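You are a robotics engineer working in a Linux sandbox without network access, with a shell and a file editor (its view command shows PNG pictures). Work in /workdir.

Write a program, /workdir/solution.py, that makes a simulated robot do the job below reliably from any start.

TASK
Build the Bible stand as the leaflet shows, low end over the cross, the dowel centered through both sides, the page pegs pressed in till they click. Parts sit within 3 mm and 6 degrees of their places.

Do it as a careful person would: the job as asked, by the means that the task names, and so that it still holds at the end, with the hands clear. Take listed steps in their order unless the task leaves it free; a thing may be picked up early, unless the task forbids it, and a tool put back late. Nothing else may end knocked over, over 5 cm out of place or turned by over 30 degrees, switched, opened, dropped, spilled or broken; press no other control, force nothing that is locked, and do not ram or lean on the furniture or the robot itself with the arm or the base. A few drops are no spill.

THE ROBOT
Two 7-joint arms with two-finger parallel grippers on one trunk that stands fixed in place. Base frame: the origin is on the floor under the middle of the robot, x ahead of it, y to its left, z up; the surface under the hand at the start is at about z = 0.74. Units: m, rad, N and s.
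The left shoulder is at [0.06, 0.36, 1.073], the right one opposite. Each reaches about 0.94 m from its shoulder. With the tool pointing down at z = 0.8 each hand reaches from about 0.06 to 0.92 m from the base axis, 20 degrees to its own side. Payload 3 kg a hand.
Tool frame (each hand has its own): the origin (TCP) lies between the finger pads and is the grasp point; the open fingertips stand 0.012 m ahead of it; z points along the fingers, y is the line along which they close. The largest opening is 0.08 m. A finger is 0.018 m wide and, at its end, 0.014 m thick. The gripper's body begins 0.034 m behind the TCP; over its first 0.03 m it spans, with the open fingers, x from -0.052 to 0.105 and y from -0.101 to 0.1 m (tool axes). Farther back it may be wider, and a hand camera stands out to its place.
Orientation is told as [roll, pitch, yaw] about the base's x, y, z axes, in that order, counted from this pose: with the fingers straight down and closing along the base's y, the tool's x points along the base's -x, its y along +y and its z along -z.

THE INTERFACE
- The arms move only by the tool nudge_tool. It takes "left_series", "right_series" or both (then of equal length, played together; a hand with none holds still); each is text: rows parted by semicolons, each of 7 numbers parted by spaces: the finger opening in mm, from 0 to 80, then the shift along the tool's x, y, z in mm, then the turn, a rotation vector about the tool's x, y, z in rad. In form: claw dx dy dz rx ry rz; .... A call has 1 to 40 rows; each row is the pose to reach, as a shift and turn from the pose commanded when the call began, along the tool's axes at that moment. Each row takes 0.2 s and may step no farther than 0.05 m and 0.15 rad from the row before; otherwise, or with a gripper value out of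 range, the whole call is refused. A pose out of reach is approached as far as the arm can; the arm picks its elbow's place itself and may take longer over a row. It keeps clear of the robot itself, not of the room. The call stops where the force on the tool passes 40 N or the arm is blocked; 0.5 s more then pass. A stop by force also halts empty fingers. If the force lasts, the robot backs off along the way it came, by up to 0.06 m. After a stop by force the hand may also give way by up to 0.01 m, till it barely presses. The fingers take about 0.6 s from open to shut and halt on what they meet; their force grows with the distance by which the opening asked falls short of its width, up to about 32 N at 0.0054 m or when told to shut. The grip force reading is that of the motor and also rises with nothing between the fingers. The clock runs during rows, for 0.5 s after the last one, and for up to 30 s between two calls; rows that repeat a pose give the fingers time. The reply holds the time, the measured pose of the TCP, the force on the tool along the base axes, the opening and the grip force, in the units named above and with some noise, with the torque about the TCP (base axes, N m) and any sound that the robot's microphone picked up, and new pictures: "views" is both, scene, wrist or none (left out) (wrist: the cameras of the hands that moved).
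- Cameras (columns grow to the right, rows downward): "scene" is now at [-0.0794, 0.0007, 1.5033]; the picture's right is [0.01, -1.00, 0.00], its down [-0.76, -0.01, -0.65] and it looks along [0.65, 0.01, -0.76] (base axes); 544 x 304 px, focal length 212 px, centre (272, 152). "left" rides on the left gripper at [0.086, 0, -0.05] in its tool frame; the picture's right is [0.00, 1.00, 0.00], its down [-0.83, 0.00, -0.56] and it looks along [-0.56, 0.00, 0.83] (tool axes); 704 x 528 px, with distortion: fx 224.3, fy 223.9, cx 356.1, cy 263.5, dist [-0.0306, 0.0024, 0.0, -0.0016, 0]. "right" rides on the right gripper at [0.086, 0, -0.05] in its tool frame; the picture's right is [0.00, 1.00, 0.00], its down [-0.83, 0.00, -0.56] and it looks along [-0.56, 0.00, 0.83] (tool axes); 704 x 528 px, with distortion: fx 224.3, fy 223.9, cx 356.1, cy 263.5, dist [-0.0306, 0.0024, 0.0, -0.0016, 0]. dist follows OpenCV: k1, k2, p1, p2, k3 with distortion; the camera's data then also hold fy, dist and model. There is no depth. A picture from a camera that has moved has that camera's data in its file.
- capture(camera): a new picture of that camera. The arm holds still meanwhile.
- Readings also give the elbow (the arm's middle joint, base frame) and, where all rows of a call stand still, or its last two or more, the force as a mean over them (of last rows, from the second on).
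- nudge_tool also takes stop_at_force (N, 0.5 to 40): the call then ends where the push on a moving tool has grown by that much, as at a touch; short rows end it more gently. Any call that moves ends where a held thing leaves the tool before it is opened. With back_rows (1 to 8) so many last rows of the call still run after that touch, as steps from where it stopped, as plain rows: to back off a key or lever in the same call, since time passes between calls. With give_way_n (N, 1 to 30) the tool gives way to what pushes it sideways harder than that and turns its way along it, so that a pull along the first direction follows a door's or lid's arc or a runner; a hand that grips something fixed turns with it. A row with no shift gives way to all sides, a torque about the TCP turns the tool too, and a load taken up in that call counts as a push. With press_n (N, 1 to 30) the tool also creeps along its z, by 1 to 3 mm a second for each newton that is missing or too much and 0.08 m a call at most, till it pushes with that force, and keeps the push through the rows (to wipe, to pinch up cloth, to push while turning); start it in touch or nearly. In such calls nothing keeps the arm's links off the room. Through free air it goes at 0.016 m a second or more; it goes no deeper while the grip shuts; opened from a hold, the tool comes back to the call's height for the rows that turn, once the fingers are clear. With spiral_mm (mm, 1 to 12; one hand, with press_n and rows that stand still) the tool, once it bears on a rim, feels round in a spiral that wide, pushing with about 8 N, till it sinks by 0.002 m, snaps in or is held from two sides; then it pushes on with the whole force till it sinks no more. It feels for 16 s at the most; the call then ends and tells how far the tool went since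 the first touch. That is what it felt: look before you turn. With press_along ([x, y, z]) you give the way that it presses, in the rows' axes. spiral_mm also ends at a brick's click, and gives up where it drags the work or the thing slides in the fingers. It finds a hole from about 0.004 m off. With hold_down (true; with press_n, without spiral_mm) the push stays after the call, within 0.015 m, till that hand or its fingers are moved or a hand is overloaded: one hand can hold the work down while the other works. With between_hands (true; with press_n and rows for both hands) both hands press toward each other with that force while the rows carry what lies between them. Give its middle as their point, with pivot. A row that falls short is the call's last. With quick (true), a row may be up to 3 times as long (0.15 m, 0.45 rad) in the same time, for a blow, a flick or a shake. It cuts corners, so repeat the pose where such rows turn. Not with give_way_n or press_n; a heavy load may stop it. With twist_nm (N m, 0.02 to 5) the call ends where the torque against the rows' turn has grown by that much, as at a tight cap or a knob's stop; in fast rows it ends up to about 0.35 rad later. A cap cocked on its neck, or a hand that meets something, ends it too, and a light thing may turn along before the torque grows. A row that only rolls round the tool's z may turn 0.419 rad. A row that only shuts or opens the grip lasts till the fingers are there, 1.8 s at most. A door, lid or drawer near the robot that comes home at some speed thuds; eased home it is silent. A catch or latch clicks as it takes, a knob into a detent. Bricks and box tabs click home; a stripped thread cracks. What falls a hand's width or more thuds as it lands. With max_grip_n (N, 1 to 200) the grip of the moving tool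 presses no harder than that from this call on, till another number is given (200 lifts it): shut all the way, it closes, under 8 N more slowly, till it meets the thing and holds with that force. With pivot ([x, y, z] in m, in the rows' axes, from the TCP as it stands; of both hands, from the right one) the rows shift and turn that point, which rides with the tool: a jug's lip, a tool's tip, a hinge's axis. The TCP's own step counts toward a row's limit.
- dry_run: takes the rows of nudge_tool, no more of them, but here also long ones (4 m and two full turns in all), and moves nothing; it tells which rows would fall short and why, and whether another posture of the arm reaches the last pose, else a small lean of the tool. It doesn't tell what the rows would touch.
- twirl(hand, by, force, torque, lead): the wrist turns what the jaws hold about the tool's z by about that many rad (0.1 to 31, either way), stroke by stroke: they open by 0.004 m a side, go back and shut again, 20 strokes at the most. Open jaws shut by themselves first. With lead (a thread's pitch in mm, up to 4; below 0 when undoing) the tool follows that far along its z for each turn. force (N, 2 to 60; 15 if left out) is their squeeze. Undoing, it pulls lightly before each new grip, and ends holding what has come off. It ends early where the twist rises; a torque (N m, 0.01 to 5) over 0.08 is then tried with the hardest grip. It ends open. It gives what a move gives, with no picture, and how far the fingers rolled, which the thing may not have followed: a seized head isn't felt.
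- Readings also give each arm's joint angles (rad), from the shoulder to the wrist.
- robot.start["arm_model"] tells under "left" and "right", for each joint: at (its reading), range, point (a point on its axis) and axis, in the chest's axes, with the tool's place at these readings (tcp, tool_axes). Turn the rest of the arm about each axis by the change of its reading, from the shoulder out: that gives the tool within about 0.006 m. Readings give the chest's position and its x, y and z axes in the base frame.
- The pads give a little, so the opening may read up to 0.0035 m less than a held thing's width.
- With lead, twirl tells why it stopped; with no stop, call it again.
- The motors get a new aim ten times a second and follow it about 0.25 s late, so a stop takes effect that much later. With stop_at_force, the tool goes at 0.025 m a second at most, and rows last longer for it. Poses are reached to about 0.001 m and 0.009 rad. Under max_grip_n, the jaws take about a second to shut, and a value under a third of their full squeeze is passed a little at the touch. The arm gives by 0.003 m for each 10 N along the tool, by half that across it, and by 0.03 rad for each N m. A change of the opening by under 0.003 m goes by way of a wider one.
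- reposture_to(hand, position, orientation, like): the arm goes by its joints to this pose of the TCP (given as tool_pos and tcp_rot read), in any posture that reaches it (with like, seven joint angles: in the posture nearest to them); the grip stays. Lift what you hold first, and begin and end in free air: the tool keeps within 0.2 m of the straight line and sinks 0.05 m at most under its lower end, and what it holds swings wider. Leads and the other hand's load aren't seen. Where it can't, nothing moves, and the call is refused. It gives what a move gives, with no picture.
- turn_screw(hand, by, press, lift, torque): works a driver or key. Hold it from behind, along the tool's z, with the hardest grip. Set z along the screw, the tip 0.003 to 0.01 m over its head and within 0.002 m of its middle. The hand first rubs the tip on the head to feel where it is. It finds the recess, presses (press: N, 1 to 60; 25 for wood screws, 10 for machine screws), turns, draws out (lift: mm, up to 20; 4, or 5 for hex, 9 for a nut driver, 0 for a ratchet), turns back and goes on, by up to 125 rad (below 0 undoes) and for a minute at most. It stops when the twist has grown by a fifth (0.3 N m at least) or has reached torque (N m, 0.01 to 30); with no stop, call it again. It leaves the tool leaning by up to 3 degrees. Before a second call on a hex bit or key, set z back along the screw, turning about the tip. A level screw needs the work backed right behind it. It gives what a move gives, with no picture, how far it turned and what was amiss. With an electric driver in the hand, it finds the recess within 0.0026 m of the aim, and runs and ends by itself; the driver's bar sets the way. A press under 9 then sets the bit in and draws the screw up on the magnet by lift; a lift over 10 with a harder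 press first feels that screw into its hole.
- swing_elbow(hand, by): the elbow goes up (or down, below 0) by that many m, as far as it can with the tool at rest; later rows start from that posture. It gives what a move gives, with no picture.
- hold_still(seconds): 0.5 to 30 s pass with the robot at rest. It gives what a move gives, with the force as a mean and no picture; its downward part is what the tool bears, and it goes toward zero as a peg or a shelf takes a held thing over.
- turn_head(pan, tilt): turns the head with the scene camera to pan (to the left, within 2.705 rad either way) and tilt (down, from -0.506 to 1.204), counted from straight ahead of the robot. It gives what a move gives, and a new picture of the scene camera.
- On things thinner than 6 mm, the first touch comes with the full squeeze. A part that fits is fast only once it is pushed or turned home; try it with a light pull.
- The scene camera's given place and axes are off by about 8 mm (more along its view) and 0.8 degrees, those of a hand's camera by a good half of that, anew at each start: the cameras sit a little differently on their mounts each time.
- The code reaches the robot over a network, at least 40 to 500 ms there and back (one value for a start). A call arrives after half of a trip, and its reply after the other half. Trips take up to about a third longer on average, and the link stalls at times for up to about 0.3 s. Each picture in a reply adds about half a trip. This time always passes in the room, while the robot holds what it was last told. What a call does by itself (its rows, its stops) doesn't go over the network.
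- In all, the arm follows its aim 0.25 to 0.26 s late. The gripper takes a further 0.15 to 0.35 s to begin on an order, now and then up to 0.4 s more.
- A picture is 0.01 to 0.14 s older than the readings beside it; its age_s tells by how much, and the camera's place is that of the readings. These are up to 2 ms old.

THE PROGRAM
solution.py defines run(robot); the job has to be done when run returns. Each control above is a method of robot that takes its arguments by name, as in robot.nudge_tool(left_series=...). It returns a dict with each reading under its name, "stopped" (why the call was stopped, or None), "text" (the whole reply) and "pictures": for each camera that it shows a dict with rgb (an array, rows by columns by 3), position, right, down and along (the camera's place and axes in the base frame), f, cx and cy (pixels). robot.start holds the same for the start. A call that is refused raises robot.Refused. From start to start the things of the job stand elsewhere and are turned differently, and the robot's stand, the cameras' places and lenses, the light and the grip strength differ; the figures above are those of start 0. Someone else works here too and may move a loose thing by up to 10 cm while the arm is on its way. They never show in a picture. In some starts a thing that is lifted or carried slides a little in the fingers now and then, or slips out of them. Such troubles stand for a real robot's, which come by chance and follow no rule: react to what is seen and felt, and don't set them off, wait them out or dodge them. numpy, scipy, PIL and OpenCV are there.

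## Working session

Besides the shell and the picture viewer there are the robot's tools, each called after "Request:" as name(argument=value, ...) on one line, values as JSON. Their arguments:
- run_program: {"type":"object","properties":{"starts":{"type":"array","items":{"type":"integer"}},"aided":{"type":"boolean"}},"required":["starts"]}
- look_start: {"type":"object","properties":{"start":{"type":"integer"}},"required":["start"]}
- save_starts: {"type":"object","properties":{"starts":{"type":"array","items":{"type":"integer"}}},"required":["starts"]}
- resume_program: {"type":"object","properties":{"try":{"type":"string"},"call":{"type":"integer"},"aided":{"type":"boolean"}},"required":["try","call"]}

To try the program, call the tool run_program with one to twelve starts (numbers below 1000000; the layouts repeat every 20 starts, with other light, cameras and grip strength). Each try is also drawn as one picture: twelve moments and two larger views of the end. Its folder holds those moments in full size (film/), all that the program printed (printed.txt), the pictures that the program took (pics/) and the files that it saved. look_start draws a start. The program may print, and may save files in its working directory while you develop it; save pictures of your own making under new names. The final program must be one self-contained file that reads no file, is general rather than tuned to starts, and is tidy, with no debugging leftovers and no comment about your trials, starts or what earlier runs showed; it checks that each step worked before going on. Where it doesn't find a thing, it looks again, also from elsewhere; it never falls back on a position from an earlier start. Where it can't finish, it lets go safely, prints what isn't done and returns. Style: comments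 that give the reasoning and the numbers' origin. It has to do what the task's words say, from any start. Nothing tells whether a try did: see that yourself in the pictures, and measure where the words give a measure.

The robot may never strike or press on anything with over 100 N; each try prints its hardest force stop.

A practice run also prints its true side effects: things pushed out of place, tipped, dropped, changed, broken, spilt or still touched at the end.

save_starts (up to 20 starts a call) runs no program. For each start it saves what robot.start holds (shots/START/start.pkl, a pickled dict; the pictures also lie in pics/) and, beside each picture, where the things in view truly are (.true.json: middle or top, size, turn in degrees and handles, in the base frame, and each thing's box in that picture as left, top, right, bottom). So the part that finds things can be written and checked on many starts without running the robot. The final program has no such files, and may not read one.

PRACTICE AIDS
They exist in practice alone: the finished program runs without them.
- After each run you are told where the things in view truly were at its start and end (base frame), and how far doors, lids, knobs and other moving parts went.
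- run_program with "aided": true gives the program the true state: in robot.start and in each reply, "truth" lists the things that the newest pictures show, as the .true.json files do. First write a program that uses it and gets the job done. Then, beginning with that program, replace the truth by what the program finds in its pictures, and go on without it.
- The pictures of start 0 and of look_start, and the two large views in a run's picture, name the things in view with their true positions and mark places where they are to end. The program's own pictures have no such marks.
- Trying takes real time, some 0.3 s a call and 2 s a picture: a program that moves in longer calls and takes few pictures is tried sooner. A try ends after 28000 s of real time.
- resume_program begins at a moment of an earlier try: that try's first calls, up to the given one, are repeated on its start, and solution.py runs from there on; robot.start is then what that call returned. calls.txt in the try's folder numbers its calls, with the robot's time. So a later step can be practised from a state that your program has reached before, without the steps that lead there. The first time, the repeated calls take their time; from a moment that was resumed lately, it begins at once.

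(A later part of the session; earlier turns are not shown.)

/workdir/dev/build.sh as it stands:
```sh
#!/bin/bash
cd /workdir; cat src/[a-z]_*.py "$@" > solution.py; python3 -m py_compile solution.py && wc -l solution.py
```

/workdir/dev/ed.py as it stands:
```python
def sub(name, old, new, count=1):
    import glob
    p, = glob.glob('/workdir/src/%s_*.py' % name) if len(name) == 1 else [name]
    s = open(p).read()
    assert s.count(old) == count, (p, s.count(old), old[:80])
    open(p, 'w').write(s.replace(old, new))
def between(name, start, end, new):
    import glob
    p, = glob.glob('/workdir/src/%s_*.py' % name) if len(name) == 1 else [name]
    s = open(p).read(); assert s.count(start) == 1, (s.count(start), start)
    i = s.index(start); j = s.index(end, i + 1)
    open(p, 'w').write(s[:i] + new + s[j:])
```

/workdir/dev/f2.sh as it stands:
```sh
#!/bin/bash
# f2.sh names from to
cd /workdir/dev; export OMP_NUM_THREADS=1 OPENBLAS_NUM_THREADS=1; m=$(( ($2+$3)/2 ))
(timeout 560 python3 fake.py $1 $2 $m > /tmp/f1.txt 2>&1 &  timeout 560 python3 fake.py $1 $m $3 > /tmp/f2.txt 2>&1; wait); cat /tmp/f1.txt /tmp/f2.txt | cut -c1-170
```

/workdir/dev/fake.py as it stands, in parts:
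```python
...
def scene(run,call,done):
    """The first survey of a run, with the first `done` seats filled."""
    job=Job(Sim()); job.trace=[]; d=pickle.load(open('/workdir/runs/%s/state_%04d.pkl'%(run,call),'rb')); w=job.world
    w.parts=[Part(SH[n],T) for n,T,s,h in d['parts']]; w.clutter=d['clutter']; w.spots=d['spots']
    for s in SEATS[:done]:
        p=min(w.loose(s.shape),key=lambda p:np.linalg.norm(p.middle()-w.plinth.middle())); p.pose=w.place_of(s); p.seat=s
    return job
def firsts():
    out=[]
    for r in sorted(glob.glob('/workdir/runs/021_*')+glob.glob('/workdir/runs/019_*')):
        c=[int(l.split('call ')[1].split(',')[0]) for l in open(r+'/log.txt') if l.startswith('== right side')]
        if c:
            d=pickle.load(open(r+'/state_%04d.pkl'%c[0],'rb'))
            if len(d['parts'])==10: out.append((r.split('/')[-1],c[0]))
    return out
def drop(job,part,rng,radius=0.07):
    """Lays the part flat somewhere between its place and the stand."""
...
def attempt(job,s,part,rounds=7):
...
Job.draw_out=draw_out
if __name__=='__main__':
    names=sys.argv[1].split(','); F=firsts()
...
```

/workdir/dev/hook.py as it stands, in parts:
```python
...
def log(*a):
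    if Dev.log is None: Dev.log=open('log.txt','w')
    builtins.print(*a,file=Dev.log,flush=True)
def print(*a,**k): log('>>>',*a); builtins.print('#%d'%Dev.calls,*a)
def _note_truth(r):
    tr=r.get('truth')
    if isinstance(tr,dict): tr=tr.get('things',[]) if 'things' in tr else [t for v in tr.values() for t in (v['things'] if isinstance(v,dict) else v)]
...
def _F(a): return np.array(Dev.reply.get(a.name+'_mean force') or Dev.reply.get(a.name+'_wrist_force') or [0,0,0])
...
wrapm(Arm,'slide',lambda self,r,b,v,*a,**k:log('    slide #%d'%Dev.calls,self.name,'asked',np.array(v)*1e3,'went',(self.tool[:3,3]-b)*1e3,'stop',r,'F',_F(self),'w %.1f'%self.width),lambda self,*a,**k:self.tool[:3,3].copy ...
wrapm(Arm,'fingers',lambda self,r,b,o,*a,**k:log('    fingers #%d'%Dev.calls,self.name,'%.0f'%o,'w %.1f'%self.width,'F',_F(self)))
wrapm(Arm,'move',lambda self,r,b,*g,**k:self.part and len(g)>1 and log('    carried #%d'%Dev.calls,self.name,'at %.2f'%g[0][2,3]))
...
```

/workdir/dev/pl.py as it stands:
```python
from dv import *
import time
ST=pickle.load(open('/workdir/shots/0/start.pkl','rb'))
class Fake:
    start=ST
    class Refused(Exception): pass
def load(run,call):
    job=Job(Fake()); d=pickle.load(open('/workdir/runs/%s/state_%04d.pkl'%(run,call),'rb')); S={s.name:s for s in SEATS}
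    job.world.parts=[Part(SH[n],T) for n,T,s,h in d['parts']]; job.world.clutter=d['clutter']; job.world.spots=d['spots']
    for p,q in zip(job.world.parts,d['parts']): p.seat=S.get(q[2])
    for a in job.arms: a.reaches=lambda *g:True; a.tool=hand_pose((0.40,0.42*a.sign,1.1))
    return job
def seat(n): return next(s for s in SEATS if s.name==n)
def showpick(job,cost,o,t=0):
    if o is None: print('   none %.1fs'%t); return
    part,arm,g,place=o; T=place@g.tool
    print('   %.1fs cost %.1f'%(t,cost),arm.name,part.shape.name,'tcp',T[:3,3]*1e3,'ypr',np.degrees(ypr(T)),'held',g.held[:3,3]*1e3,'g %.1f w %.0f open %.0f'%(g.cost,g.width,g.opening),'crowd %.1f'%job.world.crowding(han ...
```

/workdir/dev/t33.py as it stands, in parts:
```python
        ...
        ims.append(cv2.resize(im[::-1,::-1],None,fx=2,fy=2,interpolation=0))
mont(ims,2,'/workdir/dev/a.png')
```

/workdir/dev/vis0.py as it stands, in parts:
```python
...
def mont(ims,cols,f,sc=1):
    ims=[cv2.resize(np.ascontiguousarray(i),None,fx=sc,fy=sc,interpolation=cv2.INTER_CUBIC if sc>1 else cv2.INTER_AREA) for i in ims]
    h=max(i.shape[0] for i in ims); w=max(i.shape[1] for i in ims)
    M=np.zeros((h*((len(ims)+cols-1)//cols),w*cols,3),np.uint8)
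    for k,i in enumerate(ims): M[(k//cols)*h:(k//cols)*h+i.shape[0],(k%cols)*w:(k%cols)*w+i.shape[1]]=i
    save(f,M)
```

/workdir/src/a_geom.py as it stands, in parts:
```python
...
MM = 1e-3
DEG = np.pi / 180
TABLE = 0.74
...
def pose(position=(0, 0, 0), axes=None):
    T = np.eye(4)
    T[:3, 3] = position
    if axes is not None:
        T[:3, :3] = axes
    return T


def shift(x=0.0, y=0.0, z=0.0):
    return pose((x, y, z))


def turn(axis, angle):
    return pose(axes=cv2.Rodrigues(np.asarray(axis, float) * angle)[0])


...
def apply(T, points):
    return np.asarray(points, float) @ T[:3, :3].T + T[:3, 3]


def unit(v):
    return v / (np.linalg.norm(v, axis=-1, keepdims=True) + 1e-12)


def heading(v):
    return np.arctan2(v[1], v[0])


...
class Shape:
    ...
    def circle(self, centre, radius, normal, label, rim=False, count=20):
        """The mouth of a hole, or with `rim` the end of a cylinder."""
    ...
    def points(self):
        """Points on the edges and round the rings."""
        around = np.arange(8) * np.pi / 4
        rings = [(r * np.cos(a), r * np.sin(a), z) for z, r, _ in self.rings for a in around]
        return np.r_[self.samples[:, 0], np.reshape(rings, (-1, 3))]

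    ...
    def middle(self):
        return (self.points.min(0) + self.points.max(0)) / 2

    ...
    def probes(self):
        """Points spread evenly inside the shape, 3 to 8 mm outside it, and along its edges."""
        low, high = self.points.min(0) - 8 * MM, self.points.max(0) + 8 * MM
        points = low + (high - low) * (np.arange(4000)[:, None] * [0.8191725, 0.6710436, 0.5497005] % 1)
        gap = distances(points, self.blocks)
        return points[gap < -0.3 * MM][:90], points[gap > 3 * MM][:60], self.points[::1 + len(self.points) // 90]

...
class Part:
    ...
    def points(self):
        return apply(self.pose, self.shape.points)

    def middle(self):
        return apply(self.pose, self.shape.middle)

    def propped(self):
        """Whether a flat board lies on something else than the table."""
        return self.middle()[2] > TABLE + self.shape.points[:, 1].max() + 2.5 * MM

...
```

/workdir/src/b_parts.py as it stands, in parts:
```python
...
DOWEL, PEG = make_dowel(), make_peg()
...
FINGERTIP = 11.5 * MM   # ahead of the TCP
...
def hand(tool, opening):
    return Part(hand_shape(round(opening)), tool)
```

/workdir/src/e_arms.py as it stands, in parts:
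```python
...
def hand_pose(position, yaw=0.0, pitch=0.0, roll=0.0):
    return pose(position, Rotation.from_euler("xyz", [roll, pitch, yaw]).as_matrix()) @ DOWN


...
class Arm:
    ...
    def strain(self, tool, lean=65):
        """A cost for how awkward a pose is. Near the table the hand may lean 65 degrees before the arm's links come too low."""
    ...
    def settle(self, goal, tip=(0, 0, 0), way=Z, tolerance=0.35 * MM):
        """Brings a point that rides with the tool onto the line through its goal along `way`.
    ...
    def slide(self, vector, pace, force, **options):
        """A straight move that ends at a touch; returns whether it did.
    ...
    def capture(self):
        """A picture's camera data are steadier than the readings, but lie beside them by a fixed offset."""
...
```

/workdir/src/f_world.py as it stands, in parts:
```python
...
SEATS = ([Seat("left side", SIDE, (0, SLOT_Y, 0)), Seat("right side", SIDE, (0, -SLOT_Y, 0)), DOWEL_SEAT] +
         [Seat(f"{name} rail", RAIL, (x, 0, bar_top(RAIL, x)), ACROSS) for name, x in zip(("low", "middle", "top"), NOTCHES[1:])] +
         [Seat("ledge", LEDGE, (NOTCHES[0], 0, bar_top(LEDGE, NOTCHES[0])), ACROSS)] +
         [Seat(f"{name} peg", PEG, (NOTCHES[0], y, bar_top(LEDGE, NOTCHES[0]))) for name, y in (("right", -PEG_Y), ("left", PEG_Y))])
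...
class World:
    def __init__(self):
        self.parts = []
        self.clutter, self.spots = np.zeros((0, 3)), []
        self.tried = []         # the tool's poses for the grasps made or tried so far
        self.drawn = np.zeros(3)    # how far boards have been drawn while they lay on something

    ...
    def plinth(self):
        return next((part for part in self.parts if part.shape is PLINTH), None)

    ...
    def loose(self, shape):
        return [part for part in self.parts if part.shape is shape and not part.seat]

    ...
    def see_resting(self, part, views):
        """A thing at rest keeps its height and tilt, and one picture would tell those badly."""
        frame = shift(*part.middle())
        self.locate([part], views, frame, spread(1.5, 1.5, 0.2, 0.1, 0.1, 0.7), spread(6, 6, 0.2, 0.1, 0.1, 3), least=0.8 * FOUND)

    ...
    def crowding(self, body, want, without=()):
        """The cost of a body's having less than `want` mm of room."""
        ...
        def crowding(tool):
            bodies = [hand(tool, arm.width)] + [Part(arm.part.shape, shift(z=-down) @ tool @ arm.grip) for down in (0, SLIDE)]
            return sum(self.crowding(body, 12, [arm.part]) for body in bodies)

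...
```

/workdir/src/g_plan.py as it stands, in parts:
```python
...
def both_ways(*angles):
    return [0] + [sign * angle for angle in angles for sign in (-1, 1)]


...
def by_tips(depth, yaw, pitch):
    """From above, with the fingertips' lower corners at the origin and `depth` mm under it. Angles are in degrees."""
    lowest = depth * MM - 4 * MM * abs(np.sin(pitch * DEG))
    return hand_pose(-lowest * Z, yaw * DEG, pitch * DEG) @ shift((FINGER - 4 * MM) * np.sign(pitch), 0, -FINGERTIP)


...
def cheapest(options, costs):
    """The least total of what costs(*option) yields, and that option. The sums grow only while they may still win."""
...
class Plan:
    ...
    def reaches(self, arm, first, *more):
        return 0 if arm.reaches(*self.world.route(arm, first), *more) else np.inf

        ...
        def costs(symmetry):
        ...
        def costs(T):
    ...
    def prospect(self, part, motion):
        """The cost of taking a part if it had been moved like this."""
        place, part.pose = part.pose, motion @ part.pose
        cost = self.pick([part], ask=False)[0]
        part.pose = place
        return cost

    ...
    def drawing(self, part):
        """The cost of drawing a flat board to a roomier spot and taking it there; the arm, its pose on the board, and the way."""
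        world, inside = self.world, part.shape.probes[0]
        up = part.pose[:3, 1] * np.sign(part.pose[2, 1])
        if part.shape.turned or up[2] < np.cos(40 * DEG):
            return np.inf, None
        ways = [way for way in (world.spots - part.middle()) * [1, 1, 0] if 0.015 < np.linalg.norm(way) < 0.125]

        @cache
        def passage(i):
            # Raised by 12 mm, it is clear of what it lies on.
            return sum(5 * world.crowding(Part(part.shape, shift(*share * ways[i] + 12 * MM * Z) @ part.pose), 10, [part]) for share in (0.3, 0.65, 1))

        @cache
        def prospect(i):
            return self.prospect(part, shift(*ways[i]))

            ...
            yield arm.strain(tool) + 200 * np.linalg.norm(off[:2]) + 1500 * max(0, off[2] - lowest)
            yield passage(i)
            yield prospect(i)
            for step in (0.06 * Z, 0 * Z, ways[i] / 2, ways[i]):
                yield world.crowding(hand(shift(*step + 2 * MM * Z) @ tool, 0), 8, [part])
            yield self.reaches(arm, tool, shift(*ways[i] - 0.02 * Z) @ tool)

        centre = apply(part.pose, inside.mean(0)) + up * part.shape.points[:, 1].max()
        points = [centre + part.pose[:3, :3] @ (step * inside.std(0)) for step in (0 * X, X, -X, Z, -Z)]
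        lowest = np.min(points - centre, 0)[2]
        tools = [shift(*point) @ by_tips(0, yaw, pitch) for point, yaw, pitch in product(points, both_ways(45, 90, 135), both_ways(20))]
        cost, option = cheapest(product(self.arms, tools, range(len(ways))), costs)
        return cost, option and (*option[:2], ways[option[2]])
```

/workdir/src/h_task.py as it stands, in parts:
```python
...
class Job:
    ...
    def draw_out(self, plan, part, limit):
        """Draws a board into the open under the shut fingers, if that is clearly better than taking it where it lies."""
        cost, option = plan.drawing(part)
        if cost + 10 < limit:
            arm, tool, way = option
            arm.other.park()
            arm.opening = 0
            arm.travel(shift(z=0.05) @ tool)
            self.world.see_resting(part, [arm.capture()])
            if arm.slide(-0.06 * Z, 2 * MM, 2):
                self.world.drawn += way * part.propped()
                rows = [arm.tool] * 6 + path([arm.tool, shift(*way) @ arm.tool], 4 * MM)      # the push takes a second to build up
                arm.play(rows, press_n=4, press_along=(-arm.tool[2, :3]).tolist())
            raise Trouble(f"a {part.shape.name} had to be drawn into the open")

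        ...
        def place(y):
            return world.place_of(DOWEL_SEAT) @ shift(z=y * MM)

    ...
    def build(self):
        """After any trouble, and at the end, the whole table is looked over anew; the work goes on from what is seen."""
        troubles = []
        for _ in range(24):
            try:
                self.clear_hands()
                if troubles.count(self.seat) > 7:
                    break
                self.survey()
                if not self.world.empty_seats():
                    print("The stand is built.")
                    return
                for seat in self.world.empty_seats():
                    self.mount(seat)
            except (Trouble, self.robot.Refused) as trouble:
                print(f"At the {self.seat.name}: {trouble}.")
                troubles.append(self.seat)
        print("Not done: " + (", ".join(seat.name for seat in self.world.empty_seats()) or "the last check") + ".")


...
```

```bash
cd /workdir/dev; cat > e.py <<'EOF'
from ed import *
f='/workdir/dev/fake.py'
sub(f,"if __name__=='__main__':","""_pd=Job.put_down
def put_down(self,arm):
    part=arm.part
    try: _pd(self,arm)
    finally:
        h=part.points()[:,2].min()-TABLE; self.trace.append('  laid at %s from %.0f mm'%((part.middle()*1e3).round(),h*1e3))
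        if part.shape is not PEG or abs(part.pose[2,2])<0.95:
            ax=2 if part.shape.turned else 1; v=part.pose[:3,ax]; t=unit(v*[1,1,0]) if ax==2 else Z*np.sign(v[2]+1e-9); c=part.middle()
            part.pose=shift(*c)@pose(axes=Rotation.align_vectors([t],[v])[0].as_matrix())@shift(*-c)@part.pose
        part.pose=shift(z=TABLE-part.points()[:,2].min())@part.pose
Job.put_down=put_down
if __name__=='__main__':""")
EOF
python3 e.py; cat > f3.sh <<'EOF'
#!/bin/bash
/workdir/dev/f2.sh "$@" > /tmp/o.txt; grep -c rounds /tmp/o.txt; grep -o "rounds [0-9]" /tmp/o.txt | sort | uniq -c;  grep -B1 -v "rounds" /tmp/o.txt | grep -v "^--"
EOF
chmod +x f3.sh; ./f3.sh low_rail,top_rail,ledge,dowel,right_peg,left_peg 0 90
```

```text
67
      2 rounds 0
     50 rounds 1
     15 rounds 2
  4 021_start24 right peg   at [471. 131.] rounds 2 dry 35 rep 1 short 0 low 0.107 far 0.59 9s
         r [525. -77. 770.] [35. -1.  0.] [ 0.2  0.5  0.3  2.2 -0.3  0.4  0.1]
         l [475. 132. 755.] [  8. -30.  -0.] [-1.6 -0.7  2.3  2.7 -0.3 -0.3  1.3]
         !the peg cannot be set in as it is held
           laid at [420. 330. 743.] from -3 mm
         l [423. 338. 755.] [67. 45. -2.] [-0.3  0.4  0.1  2.4  0.8  0.9  0.3]
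  5 021_start23 left peg    at [ 426. -149.] rounds 2 dry 12 rep 1 short 0 low 0.107 far 0.65 5s
         r [ 429. -145.  752.] [55. -0. -1.] [ 0.3  0.3  0.2  2.6 -0.3  0.2 -0.2]
         !the peg cannot be set in as it is held
           laid at [ 420. -270.  743.] from -3 mm
         r [ 429. -271.  755.] [-5. 45.  0.] [ 0.2  0.6 -0.1  2.1  0.2  1.2  0.1]
  9 019_start19 dowel       at [468.  67.] rounds 2 dry 11 rep 1 short 0 low 0.144 far 0.63 50s
         r [468.  66. 753.] [102.  -6.  -1.] [ 0.5  0.6  0.2  2.1 -0.2  0.4 -0.9]
         !the dowel cannot be set in as it is held
           laid at [ 480. -180.  742.] from -3 mm
         r [ 399. -182.  753.] [ 2. -6. -0.] [ 0.1  0.3  0.2  2.7 -1.   0.1  1.3]
 11 019_start13 left peg    at [389.  46.] rounds 2 dry 12 rep 2 short 0 low 0.107 far 0.60 4s
         l [383.  46. 753.] [ -1. -16.   0.] [-0.2  0.5  0.8  2.5 -1.6  0.5  2. ]
         !the peg cannot be set in as it is held
           laid at [390. 210. 743.] from -3 mm
         l [397. 214. 755.] [28. 45. -1.] [-0.   0.5  0.2  2.3  0.4  1.   0.3]
 16 021_start20 right peg   at [599. 142.] rounds 2 dry 12 rep 2 short 0 low 0.107 far 0.65 8s
         r [437.   0. 770.] [23. -1.  1.] [ 0.3  0.5  0.4  2.3 -0.4  0.4  0.7]
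         l [599. 140. 754.] [-82. -15.   0.] [ 0.3  0.6  0.1  2.1  0.5  0.4 -1.6]
         !the peg cannot be set in as it is held
           laid at [600. 270. 743.] from -3 mm
         l [597. 262. 755.] [-111.   45.    2.] [ 0.1  0.6  0.3  2.1 -1.3  1.  -0.5]
 51 019_start18 dowel       at [472.   2.] rounds 0 dry 0 rep 0 short 0 low 9.000 far 0.00 1s
         !there is no room to take a dowel
 52 021_start39 right peg   at [483. 194.] rounds 2 dry 12 rep 3 short 3 low 0.097 far 0.68 10s
         r [636. -50. 769.] [ 88. -30.  -2.] [ 0.2  0.7  0.2  1.9  0.9  0.4 -1.9]
         r [486. 194. 755.] [ -1. -30.   0.] [ 0.4  0.9  0.7  1.7 -1.5  0.9  2. ]
         !the peg cannot be set in as it is held
           laid at [ 510. -150.  743.] from -3 mm
         l [ 513. -145.  755.] [59. 30. -1.] [0.3 0.8 0.5 1.8 0.4 0.5 1.4]
         right joint at its end [-0.41  0.16  0.53  2.21 -2.68 -0.58  2.08]
         right joint at its end [-0.46  0.09  0.52  2.27 -2.64 -0.58  2.08]
         right joint at its end [-0.53  0.03  0.54  2.33 -2.6  -0.58  2.08]
 53 021_start25 left peg    at [ 499. -203.] rounds 2 dry 11 rep 2 short 0 low 0.085 far 0.63 7s
         r [ 501. -200.  755.] [ 60. -30.  -1.] [ 0.7  0.4 -0.3  2.5  1.9  0.4 -2.5]
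         !the peg cannot be set in as it is held
           laid at [ 480. -330.  743.] from -3 mm
         r [ 485. -334.  755.] [140. -30.  -1.] [ 0.2  0.5 -0.3  2.3  0.5  0.9 -2.9]
 58 019_start9  right peg   at [639.  46.] rounds 2 dry 12 rep 2 short 0 low 0.107 far 0.75 7s
         l [333. 146. 770.] [-22.   0.   1.] [ 0.2  0.1  0.4  2.8 -0.4  0.2  0.6]
         l [644.  50. 754.] [-146.  -14.    0.] [ 0.1  0.9  0.4  1.6 -0.1  0.9 -2.1]
         !the peg cannot be set in as it is held
           laid at [600. 270. 743.] from -3 mm
         l [598. 278. 755.] [102.  45.  -2.] [-0.1  0.6  0.1  2.2  1.3  0.7  0.6]
 64 019_start9  right peg   at [436. 110.] rounds 2 dry 17 rep 1 short 0 low 0.107 far 0.53 8s
         l [333. 146. 770.] [-22.   0.   1.] [ 0.2  0.1  0.4  2.8 -0.4  0.2  0.6]
         r [435. 111. 755.] [120.  31.  -0.] [ 0.6  0.9  0.5  1.7 -0.9  1.2 -0.5]
         !the peg cannot be set in as it is held
           laid at [360. 210. 743.] from -3 mm
         l [363. 218. 755.] [69. 45. -2.] [-0.3  0.3  0.3  2.7  1.1  0.7  0.2]
 65 019_start14 left peg    at [ 516. -115.] rounds 2 dry 11 rep 1 short 0 low 0.107 far 0.59 7s
         r [ 515. -114.  755.] [106. -15.  -0.] [ 0.4  0.5  0.1  2.3  0.6  0.4 -1.9]
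         !the peg cannot be set in as it is held
           laid at [ 540. -240.  743.] from -3 mm
         r [ 534. -234.  755.] [135.  45.  -1.] [ 0.4  0.5  0.1  2.4 -1.6  0.8 -0.4]
 66 021_start34 low rail    at [454. 343.] rounds 0 dry 4 rep 0 short 0 low 0.162 far 0.60 8s
         l [464. 237. 771.] [2. 0. 1.] [-0.   0.3  0.3  2.6 -0.3  0.3  0.6]
         l [386. 259. 776.] [ -2. -14.  18.] [-1.3 -0.4  2.   2.9 -0.   0.   0.7]
         !there is no room to take a rail
 82 021_start24 right peg   at [474. 136.] rounds 2 dry 40 rep 1 short 0 low 0.107 far 0.59 9s
         r [525. -77. 770.] [35. -1.  0.] [ 0.2  0.5  0.3  2.2 -0.3  0.4  0.1]
         l [477. 137. 755.] [  7. -30.  -0.] [-1.6 -0.7  2.3  2.7 -0.3 -0.4  1.3]
         !the peg cannot be set in as it is held
           laid at [450. 330. 743.] from -3 mm
         l [453. 338. 755.] [65. 45. -1.] [-0.3  0.5  0.1  2.4  0.7  1.   0.3]
 83 021_start25 left peg    at [ 353. -293.] rounds 1 dry 2 rep 1 short 3 low 0.107 far 0.41 1s
         r [ 352. -301.  755.] [-90.  45.   2.] [-0.1  0.3 -0.1  2.8  1.3  0.8  0.1]
         right joint at its end [-0.26 -0.27  0.99  2.41  2.86 -0.58 -2.07]
         right joint at its end [ 0.1  -0.26  0.51  2.47  2.86 -0.58 -2.24]
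         right joint at its end [ 0.34 -0.28  0.12  2.5   2.86 -0.58 -2.41]
```

```bash
cd /workdir/dev; grep -c . /tmp/f1.txt /tmp/f2.txt; grep rounds /tmp/o.txt | awk '{print $1, $3,$4, $NF}' | tr '\n' ';'; cat > t52.py <<'EOF'
from fake import *
def case(i,names):
    F=firsts(); rng=np.random.default_rng(i); s=seat(names[i%len(names)].replace('_',' ')); run,call=F[rng.integers(len(F))]
    job=scene(run,call,SEATS.index(s)); part=job.world.loose(s.shape)[0]; drop(job,part,rng); return job,s,part
def plot(job,part):
    im=np.full((700,1100,3),255,np.uint8); w=job.world
    def px(P): return np.c_[(0.55-P[:,1])*1000,(0.85-P[:,0])*1000].astype(int)
    for u,p in zip(px(w.clutter),w.clutter): cv2.circle(im,tuple(u),2,(0,int(min(255,(p[2]-TABLE)*3000)),255),-1)
    for u in px(w.spots): cv2.circle(im,tuple(u),1,(0,160,0),-1)
    for p in w.parts:
        for u in px(p.points()): cv2.circle(im,tuple(u),1,(255,0,0) if p is part else (0,0,0),-1)
    return im
if __name__=='__main__':
    N=sys.argv[1].split(','); ims=[]
    for i in map(int,sys.argv[2:]):
        job,s,part=case(i,N); k=attempt(job,s,part); print(i,k,job.trace); ims.append(plot(job,part))
    mont(ims,2,'/workdir/dev/a.png',0.7)
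EOF
python3 t52.py low_rail,top_rail,ledge,dowel,right_peg,left_peg 51 66
```

```text
/tmp/f1.txt:45
/tmp/f2.txt:83
0 low rail 34s;1 top rail 23s;2 ledge at 24s;3 dowel at 1s;4 right peg 9s;5 left peg 5s;6 low rail 70s;7 top rail 33s;8 ledge at 34s;9 dowel at 50s;10 right peg 2s;11 left peg 4s;12 low rail 135s;13 top rail 4s;14 ledge at 25s;15 dowel at 7s;16 right peg 8s;17 left peg 2s;18 low rail 22s;19 top rail 26s;20 ledge at 34s;21 dowel at 2s;22 right peg 1s;45 dowel at 7s;46 right peg 1s;47 left peg 1s;48 low rail 16s;49 top rail 26s;50 ledge at 25s;51 dowel at 1s;52 right peg 10s;53 left peg 7s;54 low rail 14s;55 top rail 24s;56 ledge at 51s;57 dowel at 1s;58 right peg 7s;59 left peg 1s;60 low rail 26s;61 top rail 24s;62 ledge at 23s;63 dowel at 1s;64 right peg 8s;65 left peg 7s;66 low rail 8s;67 top rail 7s;68 ledge at 35s;69 dowel at 8s;70 right peg 3s;71 left peg 1s;72 low rail 12s;73 top rail 9s;74 ledge at 39s;75 dowel at 5s;76 right peg 2s;77 left peg 1s;78 low rail 30s;79 top rail 5s;80 ledge at 19s;81 dowel at 1s;82 right peg 9s;83 left peg 1s;84 low rail 16s;85 top rail 25s;86 ledge at 33s;87 dowel at 2s;88 right peg 3s;51 0 ['!there is no room to take a dowel']
66 0 ['l [464. 237. 771.] [2. 0. 1.] [-0.   0.3  0.3  2.6 -0.3  0.3  0.6]', 'l [386. 259. 776.] [ -2. -14.  18.] [-1.3 -0.4  2.   2.9 -0.   0.   0.7]', '!there is no room to take a rail']
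```

View /workdir/dev/a.png

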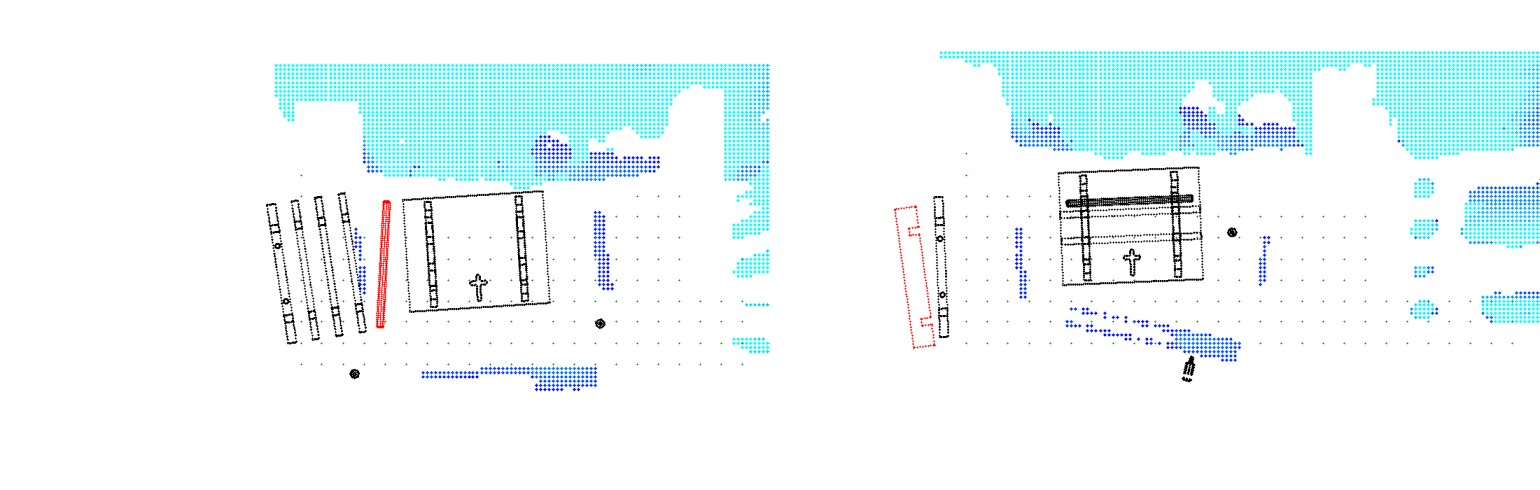

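```bash
cd /workdir/dev; cat > e.py <<'EOF'
from ed import *
sub('g','''        """The cost of drawing a flat board to a roomier spot and taking it there; the arm, its pose on the board, and the way."""
        world, inside = self.world, part.shape.probes[0]
        up = part.pose[:3, 1] * np.sign(part.pose[2, 1])
        if part.shape.turned or up[2] < np.cos(40 * DEG):
            return np.inf, None
        ways = [way for way in (world.spots - part.middle()) * [1, 1, 0] if 0.015 < np.linalg.norm(way) < 0.125]
''','''        """The cost of drawing a lying part to a roomier spot and taking it there; the arm, its pose on the part, and the way."""
        world, inside, along = self.world, part.shape.probes[0], part.pose[:3, 2]
        ways = [way for way in (world.spots - part.middle()) * [1, 1, 0] if 0.015 < np.linalg.norm(way) < 0.125]
        up, steps = part.pose[:3, 1] * np.sign(part.pose[2, 1]), (0 * X, X, -X, Z, -Z)
        if part.shape.turned:       # drawn any way but lengthwise, it would roll
            up, steps = unit(Z - along[2] * along), (0 * Z, Z, -Z)
            ways = [along * [far, far, 0] for far in both_ways(0.03, 0.06, 0.09, 0.12)[1:]]
        if up[2] < np.cos(40 * DEG):
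            return np.inf, None
''')
sub('g','for step in (0 * X, X, -X, Z, -Z)]','for step in steps]')
sub('h','"""Draws a board into the open','"""Draws a part into the open')
sub('f','how far boards have been drawn','how far parts have been drawn')
sub('h','except (Trouble, self.robot.Refused) as trouble:','except (Trouble, self.robot.Refused, ValueError, cv2.error) as trouble:     # the last two: a useless picture')
sub('/workdir/dev/hook.py',"""'%.0f'%o,'w %.1f'%self.width,'F',_F(self)))""","""'%.0f'%o,'w %.1f'%self.width,'F',_F(self),'q',self.joints))""")
sub('/workdir/dev/hook.py',"def print(*a,**k): log('>>>',*a);","def print(*a,**k):\n    if sys.exc_info()[0] and issubclass(sys.exc_info()[0],(ValueError,cv2.error)): log(traceback.format_exc())\n    log('>>>',*a);")
EOF
python3 e.py; cat > t53.py <<'EOF'
from t52 import *
F=firsts()
for i in range(int(sys.argv[1]),int(sys.argv[2])):
    rng=np.random.default_rng(i); s=seat(['dowel','left peg'][i%2]); run,call=F[rng.integers(len(F))]
    job=scene(run,call,SEATS.index(s)); w=job.world; part=w.loose(s.shape)[0]; r=5.8 if s.shape is PEG else 5
    if rng.random()<0.5: T=shift((-80-r-1)*MM,rng.uniform(-30,30)*MM,0)@turn(X,rng.choice([-1,1])*np.pi/2)
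    else: T=shift(rng.uniform(-30,30)*MM,(-100-r-1)*MM,0)@turn(Y,rng.choice([-1,1])*np.pi/2)
    part.pose=shift(z=(r-22)*MM)@w.plinth.pose@T; t=time.time()
    k=attempt(job,s,part); print(i,run,s.name,T[:2,3]*1e3,k,'%.0fs'%(time.time()-t),job.trace,flush=True)
EOF
export OMP_NUM_THREADS=1 OPENBLAS_NUM_THREADS=1; (timeout 400 python3 t53.py 0 8 > /tmp/f1.txt 2>&1 & timeout 400 python3 t53.py 8 16 > /tmp/f2.txt 2>&1; wait); cat /tmp/f1.txt /tmp/f2.txt | cut -c1-420
```

```text
0 021_start28 dowel [-86.   -27.54] 0 8s ['!there is no room to take a dowel']
1 019_start8 left peg [ -21.35 -106.8 ] 0 4s ['!there is no room to take a peg']
2 021_start28 dowel [-86.    18.85] 0 3s ['!there is no room to take a dowel']
3 021_start26 left peg [-86.8   18.08] 0 5s ['!there is no room to take a peg']
4 021_start24 dowel [  28.57 -106.  ] 0 9s ['!there is no room to take a dowel']
5 021_start23 left peg [   0.92 -106.8 ] 0 4s ['!there is no room to take a peg']
6 019_start8 dowel [-86.    -7.86] 0 3s ['!there is no room to take a dowel']
7 021_start34 left peg [  16.54 -106.8 ] 0 6s ['!there is no room to take a peg']
8 021_start24 dowel [ -10.88 -106.  ] 1 2s ['r [501. -32. 754.] [  3. -16.  -0.] [ 0.2  0.5  0.4  2.2 -1.2  0.3  1.6]']
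9 019_start19 left peg [-86.8    6.19] 0 7s ['!there is no room to take a peg']
10 021_start25 dowel [-86.    19.71] 0 5s ['!there is no room to take a dowel']
11 019_start13 left peg [-86.8    6.09] 0 5s ['!there is no room to take a peg']
12 021_start22 dowel [ -18.64 -106.  ] 1 1s ['r [ 406. -141.  753.] [ 1. -6. -0.] [ 0.1  0.3  0.3  2.6 -0.9  0.2  1.3]']
13 021_start30 left peg [  18.66 -106.8 ] 0 4s ['!there is no room to take a peg']
14 019_start13 dowel [-86.    12.16] 0 5s ['!there is no room to take a dowel']
15 021_start34 left peg [  -9.34 -106.8 ] 0 6s ['!there is no room to take a peg']
```

```bash
cd /workdir; for r in runs/012_* runs/019_* runs/021_*; do [ -f $r/log.txt ] && grep -v "truth err\| dry \|nud *$" $r/log.txt | grep -B4 ">>> At.*\(slipped\|held thing\)" | grep "slide\|carried\|>>>\|fingers\|stopped" | sed "s|^|$(basename $r) |" | cut -c1-210; done | head -100
```

```text
019_start12     fingers #350 left 0 w 12.2 F [0.12 0.16 0.19]
019_start12     slide #351 left asked [ 0.  0. 30.] went [ 0.4  0.  29.5] stop False F [ 0.2  -0.1  -0.55] w 11.2
019_start12       #353 t=719.9 nud stopped in row 4 (left hand): the held thing left the tool; the commanded pose is now the measured one
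019_start12 >>> At the ledge: the ledge slipped out of the fingers.
019_start15     fingers #71 right 0 w 8.8 F [-0.07 -0.05 -0.12]
019_start15     slide #72 right asked [ 0.  0. 30.] went [-0.5  1.5 30.1] stop False F [-0.03 -0.12 -0.54] w 8.8
019_start15     carried #74 right at 0.98
019_start15       #75 t=164.6 nud stopped in row 14 (right hand): the held thing left the tool; the commanded pose is now the measured one
019_start15 >>> At the left side: the left arm was stopped: stopped in row 14 (right hand): the held thing left the tool; the commanded pose is now the measured one.
019_start15 >>> put_down
019_start15 >>> At the left side: the side slipped out of the fingers.
019_start15     fingers #282 right 0 w 8.6 F [-0.02  0.14 -0.06]
019_start15     slide #283 right asked [ 0.  0. 30.] went [ 0.2 -1.2 30.8] stop False F [ 0.09 -0.25 -0.01] w 8.6
019_start15       #285 t=568.8 nud stopped in row 6 (right hand): the held thing left the tool; the commanded pose is now the measured one
019_start15 >>> At the middle rail: the rail slipped out of the fingers.
019_start18     fingers #328 right 0 w 8.2 F [-0.19 -0.21 -0.08]
019_start18     slide #329 right asked [ 0.  0. 30.] went [ 0.1 -0.6 30. ] stop False F [ 0.22 -0.02  0.  ] w 8.2
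019_start18       #331 t=538.7 nud heard: thud | stops so far: 3 | stopped in row 8 (right hand): the held thing left the tool; the commanded pose is now the measured one
019_start18 >>> At the middle rail: the rail slipped out of the fingers.
019_start8     fingers #42 right 0 w 8.8 F [ 0.08 -0.13  0.04]
019_start8     slide #43 right asked [ 0.  0. 30.] went [ 0.5  0.4 29.9] stop False F [-0.13 -0.11 -0.08] w 8.0
019_start8       #45 t=108.2 nud stopped in row 7 (right hand): the held thing left the tool; the commanded pose is now the measured one
019_start8 >>> At the right side: the side slipped out of the fingers.
021_start20     slide #245 left asked [  7.41   0.53 -29.14] went [  7.1   0.5 -29.5] stop False F [ 0.   -0.06  0.06] w 18.0
021_start20     fingers #246 left 0 w 8.3 F [ 0.08 -0.12  0.14]
021_start20       #247 t=444.6 nud stopped in row 8 (left hand): the held thing left the tool; the commanded pose is now the measured one
021_start20 >>> At the middle rail: the rail slipped out of the fingers.
021_start22     fingers #72 right 0 w 8.6 F [ 0.02 -0.13  0.05]
021_start22     slide #73 right asked [ 0.  0. 30.] went [-0.1 -0.3 30. ] stop False F [ 0.13 -0.13 -0.87] w 8.6
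021_start22       #75 t=152.2 nud stopped in row 6 (right hand): the held thing left the tool; the commanded pose is now the measured one
021_start22 >>> At the left side: the side slipped out of the fingers.
021_start25     slide #414 right asked [  0.42  -0.25 -29.91] went [  1.2  -0.3 -29.6] stop False F [-0.15  0.26 -0.03] w 27.4
021_start25     fingers #417 right 0 w 11.2 F [-0.08  0.25  0.08]
021_start25       #418 t=799.1 nud stopped in row 8 (right hand): the held thing left the tool; the commanded pose is now the measured one
021_start25 >>> At the left peg: the peg slipped out of the fingers.
021_start26     fingers #40 right 0 w 8.9 F [ 0.02  0.25 -0.18]
021_start26     slide #41 right asked [ 0.  0. 30.] went [-0.3  1.1 29.3] stop False F [ 0.15  0.02 -0.55] w 8.9
021_start26       #43 t=115.0 nud stopped in row 7 (right hand): the held thing left the tool; the commanded pose is now the measured one
021_start26 >>> At the right side: the side slipped out of the fingers.
021_start34     slide #254 left asked [ 14.63   0.87 -25.65] went [ 15.4   0.7 -24.9] stop False F [-0.02  0.04 -0.24] w 19.2
021_start34     fingers #256 left 0 w 8.3 F [-0.08  0.09 -0.22]
021_start34 >>> At the middle rail: the rail slipped out of the fingers.
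021_start34       #258 t=501.5 nud stopped in row 1 (left hand): the held thing left the tool; the commanded pose is now the measured one
021_start34 >>> At the middle rail: the left arm was stopped: stopped in row 1 (left hand): the held thing left the tool; the commanded pose is now the measured one.
021_start39     fingers #361 left 0 w 11.2 F [-0.09 -0.1   0.14]
021_start39     slide #362 left asked [ 0.  0. 30.] went [-1.   0.1 30.4] stop False F [0.15 0.14 0.16] w 11.2
021_start39       #364 t=752.0 nud heard: thud | stopped in row 11 (left hand): the held thing left the tool; the commanded pose is now the measured one
021_start39 >>> At the right peg: the peg slipped out of the fingers.
```

```bash
cd /workdir/dev; grep -n "def drawing" -A45 ../src/g_plan.py | tail -8; cat > e.py <<'EOF'
from ed import *
between('g','    def drawing(self','        @cache\n        def passage','''    def drawing(self, part):
        """The cost of drawing a lying part to a roomier spot and taking it there; the arm, its pose on the part, and the way."""
        world, inside, along = self.world, part.shape.probes[0], part.pose[:3, 2]
        half = part.shape.points[:, 1].max()
        if part.shape.turned:
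            # Drawn any way but lengthwise, it would roll. Leaning fingers reach it even at the foot of a wall.
            up, steps = unit(Z - along[2] * along), (0 * Z, Z, -Z)
            ways = [along * [far, far, 0] for far in both_ways(0.03, 0.06, 0.09, 0.12, 0.15)[1:]]
            holds = [hand_pose(0 * Z, heading(along) + yaw * DEG, pitch * DEG) @ shift(z=-FINGERTIP - half)
                     for yaw, pitch in product((-90, 90), both_ways(15, 25, 35, 45))]
        else:
            up, steps = part.pose[:3, 1] * np.sign(part.pose[2, 1]), (0 * X, X, -X, Z, -Z)
            ways = [way for way in (world.spots - part.middle()) * [1, 1, 0] if 0.015 < np.linalg.norm(way) < 0.125]
            holds = [shift(*half * up) @ by_tips(0, yaw, pitch) for yaw, pitch in product(both_ways(45, 90, 135), both_ways(20))]
        if up[2] < np.cos(40 * DEG):
            return np.inf, None

''')
between('g','        def costs(arm, tool, i):','XXXX' if 0 else '        return cost, option and','''        def costs(arm, tool, i, off):
            # A holder under it may come along, and has to stay within 5 cm of its place.
            yield 100 * np.linalg.norm(ways[i]) + 4000 * part.propped() * max(0, np.linalg.norm(world.drawn + ways[i]) - 0.04)
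            # Drawn by a point off its centre of weight, it swings round; pressed at its lower end, it spares what it lies on.
            yield arm.strain(tool) + 200 * np.linalg.norm(off[:2]) + 1500 * (off[2] - offs[:, 2].min())
            yield passage(i)
            yield prospect(i)
            for step in (0.06 * Z, 0 * Z, ways[i] / 2, ways[i]):
                yield world.crowding(hand(shift(*step + 2 * MM * Z) @ tool, 0), 8, [part])
            yield self.reaches(arm, tool, shift(*ways[i] - 0.02 * Z) @ tool)

        centre, offs = apply(part.pose, inside.mean(0)), steps * inside.std(0) @ part.pose[:3, :3].T
        cost, option = cheapest([(arm, shift(*centre + off) @ hold, i, off) for arm in self.arms for off in offs
                                 for hold in holds for i in range(len(ways))], costs)
''')
EOF
python3 e.py; export OMP_NUM_THREADS=1 OPENBLAS_NUM_THREADS=1; (timeout 400 python3 t53.py 0 8 > /tmp/f1.txt 2>&1 & timeout 400 python3 t53.py 8 16 > /tmp/f2.txt 2>&1; wait); cat /tmp/f1.txt /tmp/f2.txt | cut -c1-420
```

```text
275-            yield self.reaches(arm, tool, shift(*ways[i] - 0.02 * Z) @ tool)
276-
277-        centre = apply(part.pose, inside.mean(0)) + up * part.shape.points[:, 1].max()
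278-        points = [centre + part.pose[:3, :3] @ (step * inside.std(0)) for step in steps]
279-        lowest = np.min(points - centre, 0)[2]
280-        tools = [shift(*point) @ by_tips(0, yaw, pitch) for point, yaw, pitch in product(points, both_ways(45, 90, 135), both_ways(20))]
281-        cost, option = cheapest(product(self.arms, tools, range(len(ways))), costs)
282-        return cost, option and (*option[:2], ways[option[2]])
0 021_start28 dowel [-86.   -27.54] 2 6s ['!a dowel had to be drawn into the open', 'r [ 440. -300.  753.] [81. -6. -1.] [ 0.3  0.3 -0.   2.7  0.8  0.1 -1.9]']
1 019_start8 left peg [ -21.35 -106.8 ] 3 9s ['!a peg had to be drawn into the open', '!a peg had to be drawn into the open', 'r [ 306. -124.  755.] [-9. 36.  0.] [0.1 0.4 0.4 2.5 0.3 0.8 0.4]']
2 021_start28 dowel [-86.    18.85] 2 6s ['!a dowel had to be drawn into the open', 'r [ 448. -254.  753.] [81. -6. -1.] [ 0.3  0.3  0.   2.7  0.7  0.1 -1.7]']
3 021_start26 left peg [-86.8   18.08] 2 3s ['!a peg had to be drawn into the open', 'r [420. 110. 755.] [95. 45. -2.] [ 0.7  1.1  0.6  1.3 -0.9  1.7 -0.2]']
4 021_start24 dowel [  28.57 -106.  ] 2 5s ['!a dowel had to be drawn into the open', 'r [453. -35. 753.] [ 3. -6. -0.] [ 0.1  0.5  0.5  2.3 -0.9  0.4  1.3]']
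5 021_start23 left peg [   0.92 -106.8 ] 0 6s ['!there is no room to take a peg']
6 019_start8 dowel [-86.    -7.86] 2 5s ['!a dowel had to be drawn into the open', 'r [ 443. -280.  753.] [81. -6. -1.] [ 0.3  0.3  0.   2.7  0.7  0.1 -1.8]']
7 021_start34 left peg [  16.54 -106.8 ] 0 8s ['!there is no room to take a peg']
8 021_start24 dowel [ -10.88 -106.  ] 1 1s ['r [501. -32. 754.] [  3. -16.  -0.] [ 0.2  0.5  0.4  2.2 -1.2  0.3  1.6]']
9 019_start19 left peg [-86.8    6.19] 2 6s ['!a peg had to be drawn into the open', 'l [499. -81. 755.] [-88.  45.   2.] [ 0.7  1.2  0.5  1.  -0.8  1.8 -0.3]']
10 021_start25 dowel [-86.    19.71] 2 9s ['!a dowel had to be drawn into the open', 'r [ 348. -254.  753.] [80. -6. -1.] [-0.   0.2  0.6  2.9  1.1 -0.1 -2. ]']
11 019_start13 left peg [-86.8    6.09] 2 4s ['!a peg had to be drawn into the open', 'l [402. 176. 755.] [89. 45. -2.] [0.2 0.3 0.  2.6 1.6 0.8 0.2]']
12 021_start22 dowel [ -18.64 -106.  ] 1 2s ['r [ 406. -141.  753.] [ 1. -6. -0.] [ 0.1  0.3  0.3  2.6 -0.9  0.2  1.3]']
13 021_start30 left peg [  18.66 -106.8 ] 0 5s ['!there is no room to take a peg']
14 019_start13 dowel [-86.    12.16] 2 7s ['!a dowel had to be drawn into the open', 'r [ 403. -155.  753.] [90. -6. -1.] [ 0.5  0.3  0.1  2.7  0.6  0.1 -1.5]']
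15 021_start34 left peg [  -9.34 -106.8 ] 3 12s ['!a peg had to be drawn into the open', 'r [416. -77. 754.] [  2. -15.  -0.] [-0.2  0.5  0.8  2.5 -1.6  0.4  1.9]', '!the peg cannot be set in as it is held', '  laid at [ 420. -210.  743.] from -3 mm', 'r [ 428. -213.  755.] [-17.  45.   0.] [0.  0.6 0.2 2.2 0.3 1.1 0.3]']
```

```bash
cd /workdir/dev; cat > e.py <<'EOF'
from ed import *
sub('h','''            self.world.see_resting(part, [arm.capture()])
            if arm.slide(-0.06''','''            self.world.see_resting(part, [arm.capture()])
            arm.settle(shift(z=0.05) @ tool, tolerance=0.6 * MM)
            if arm.slide(-0.06''')
EOF
python3 e.py; cd ..; dev/build.sh dev/hook.py
```

```text
2060 solution.py
```

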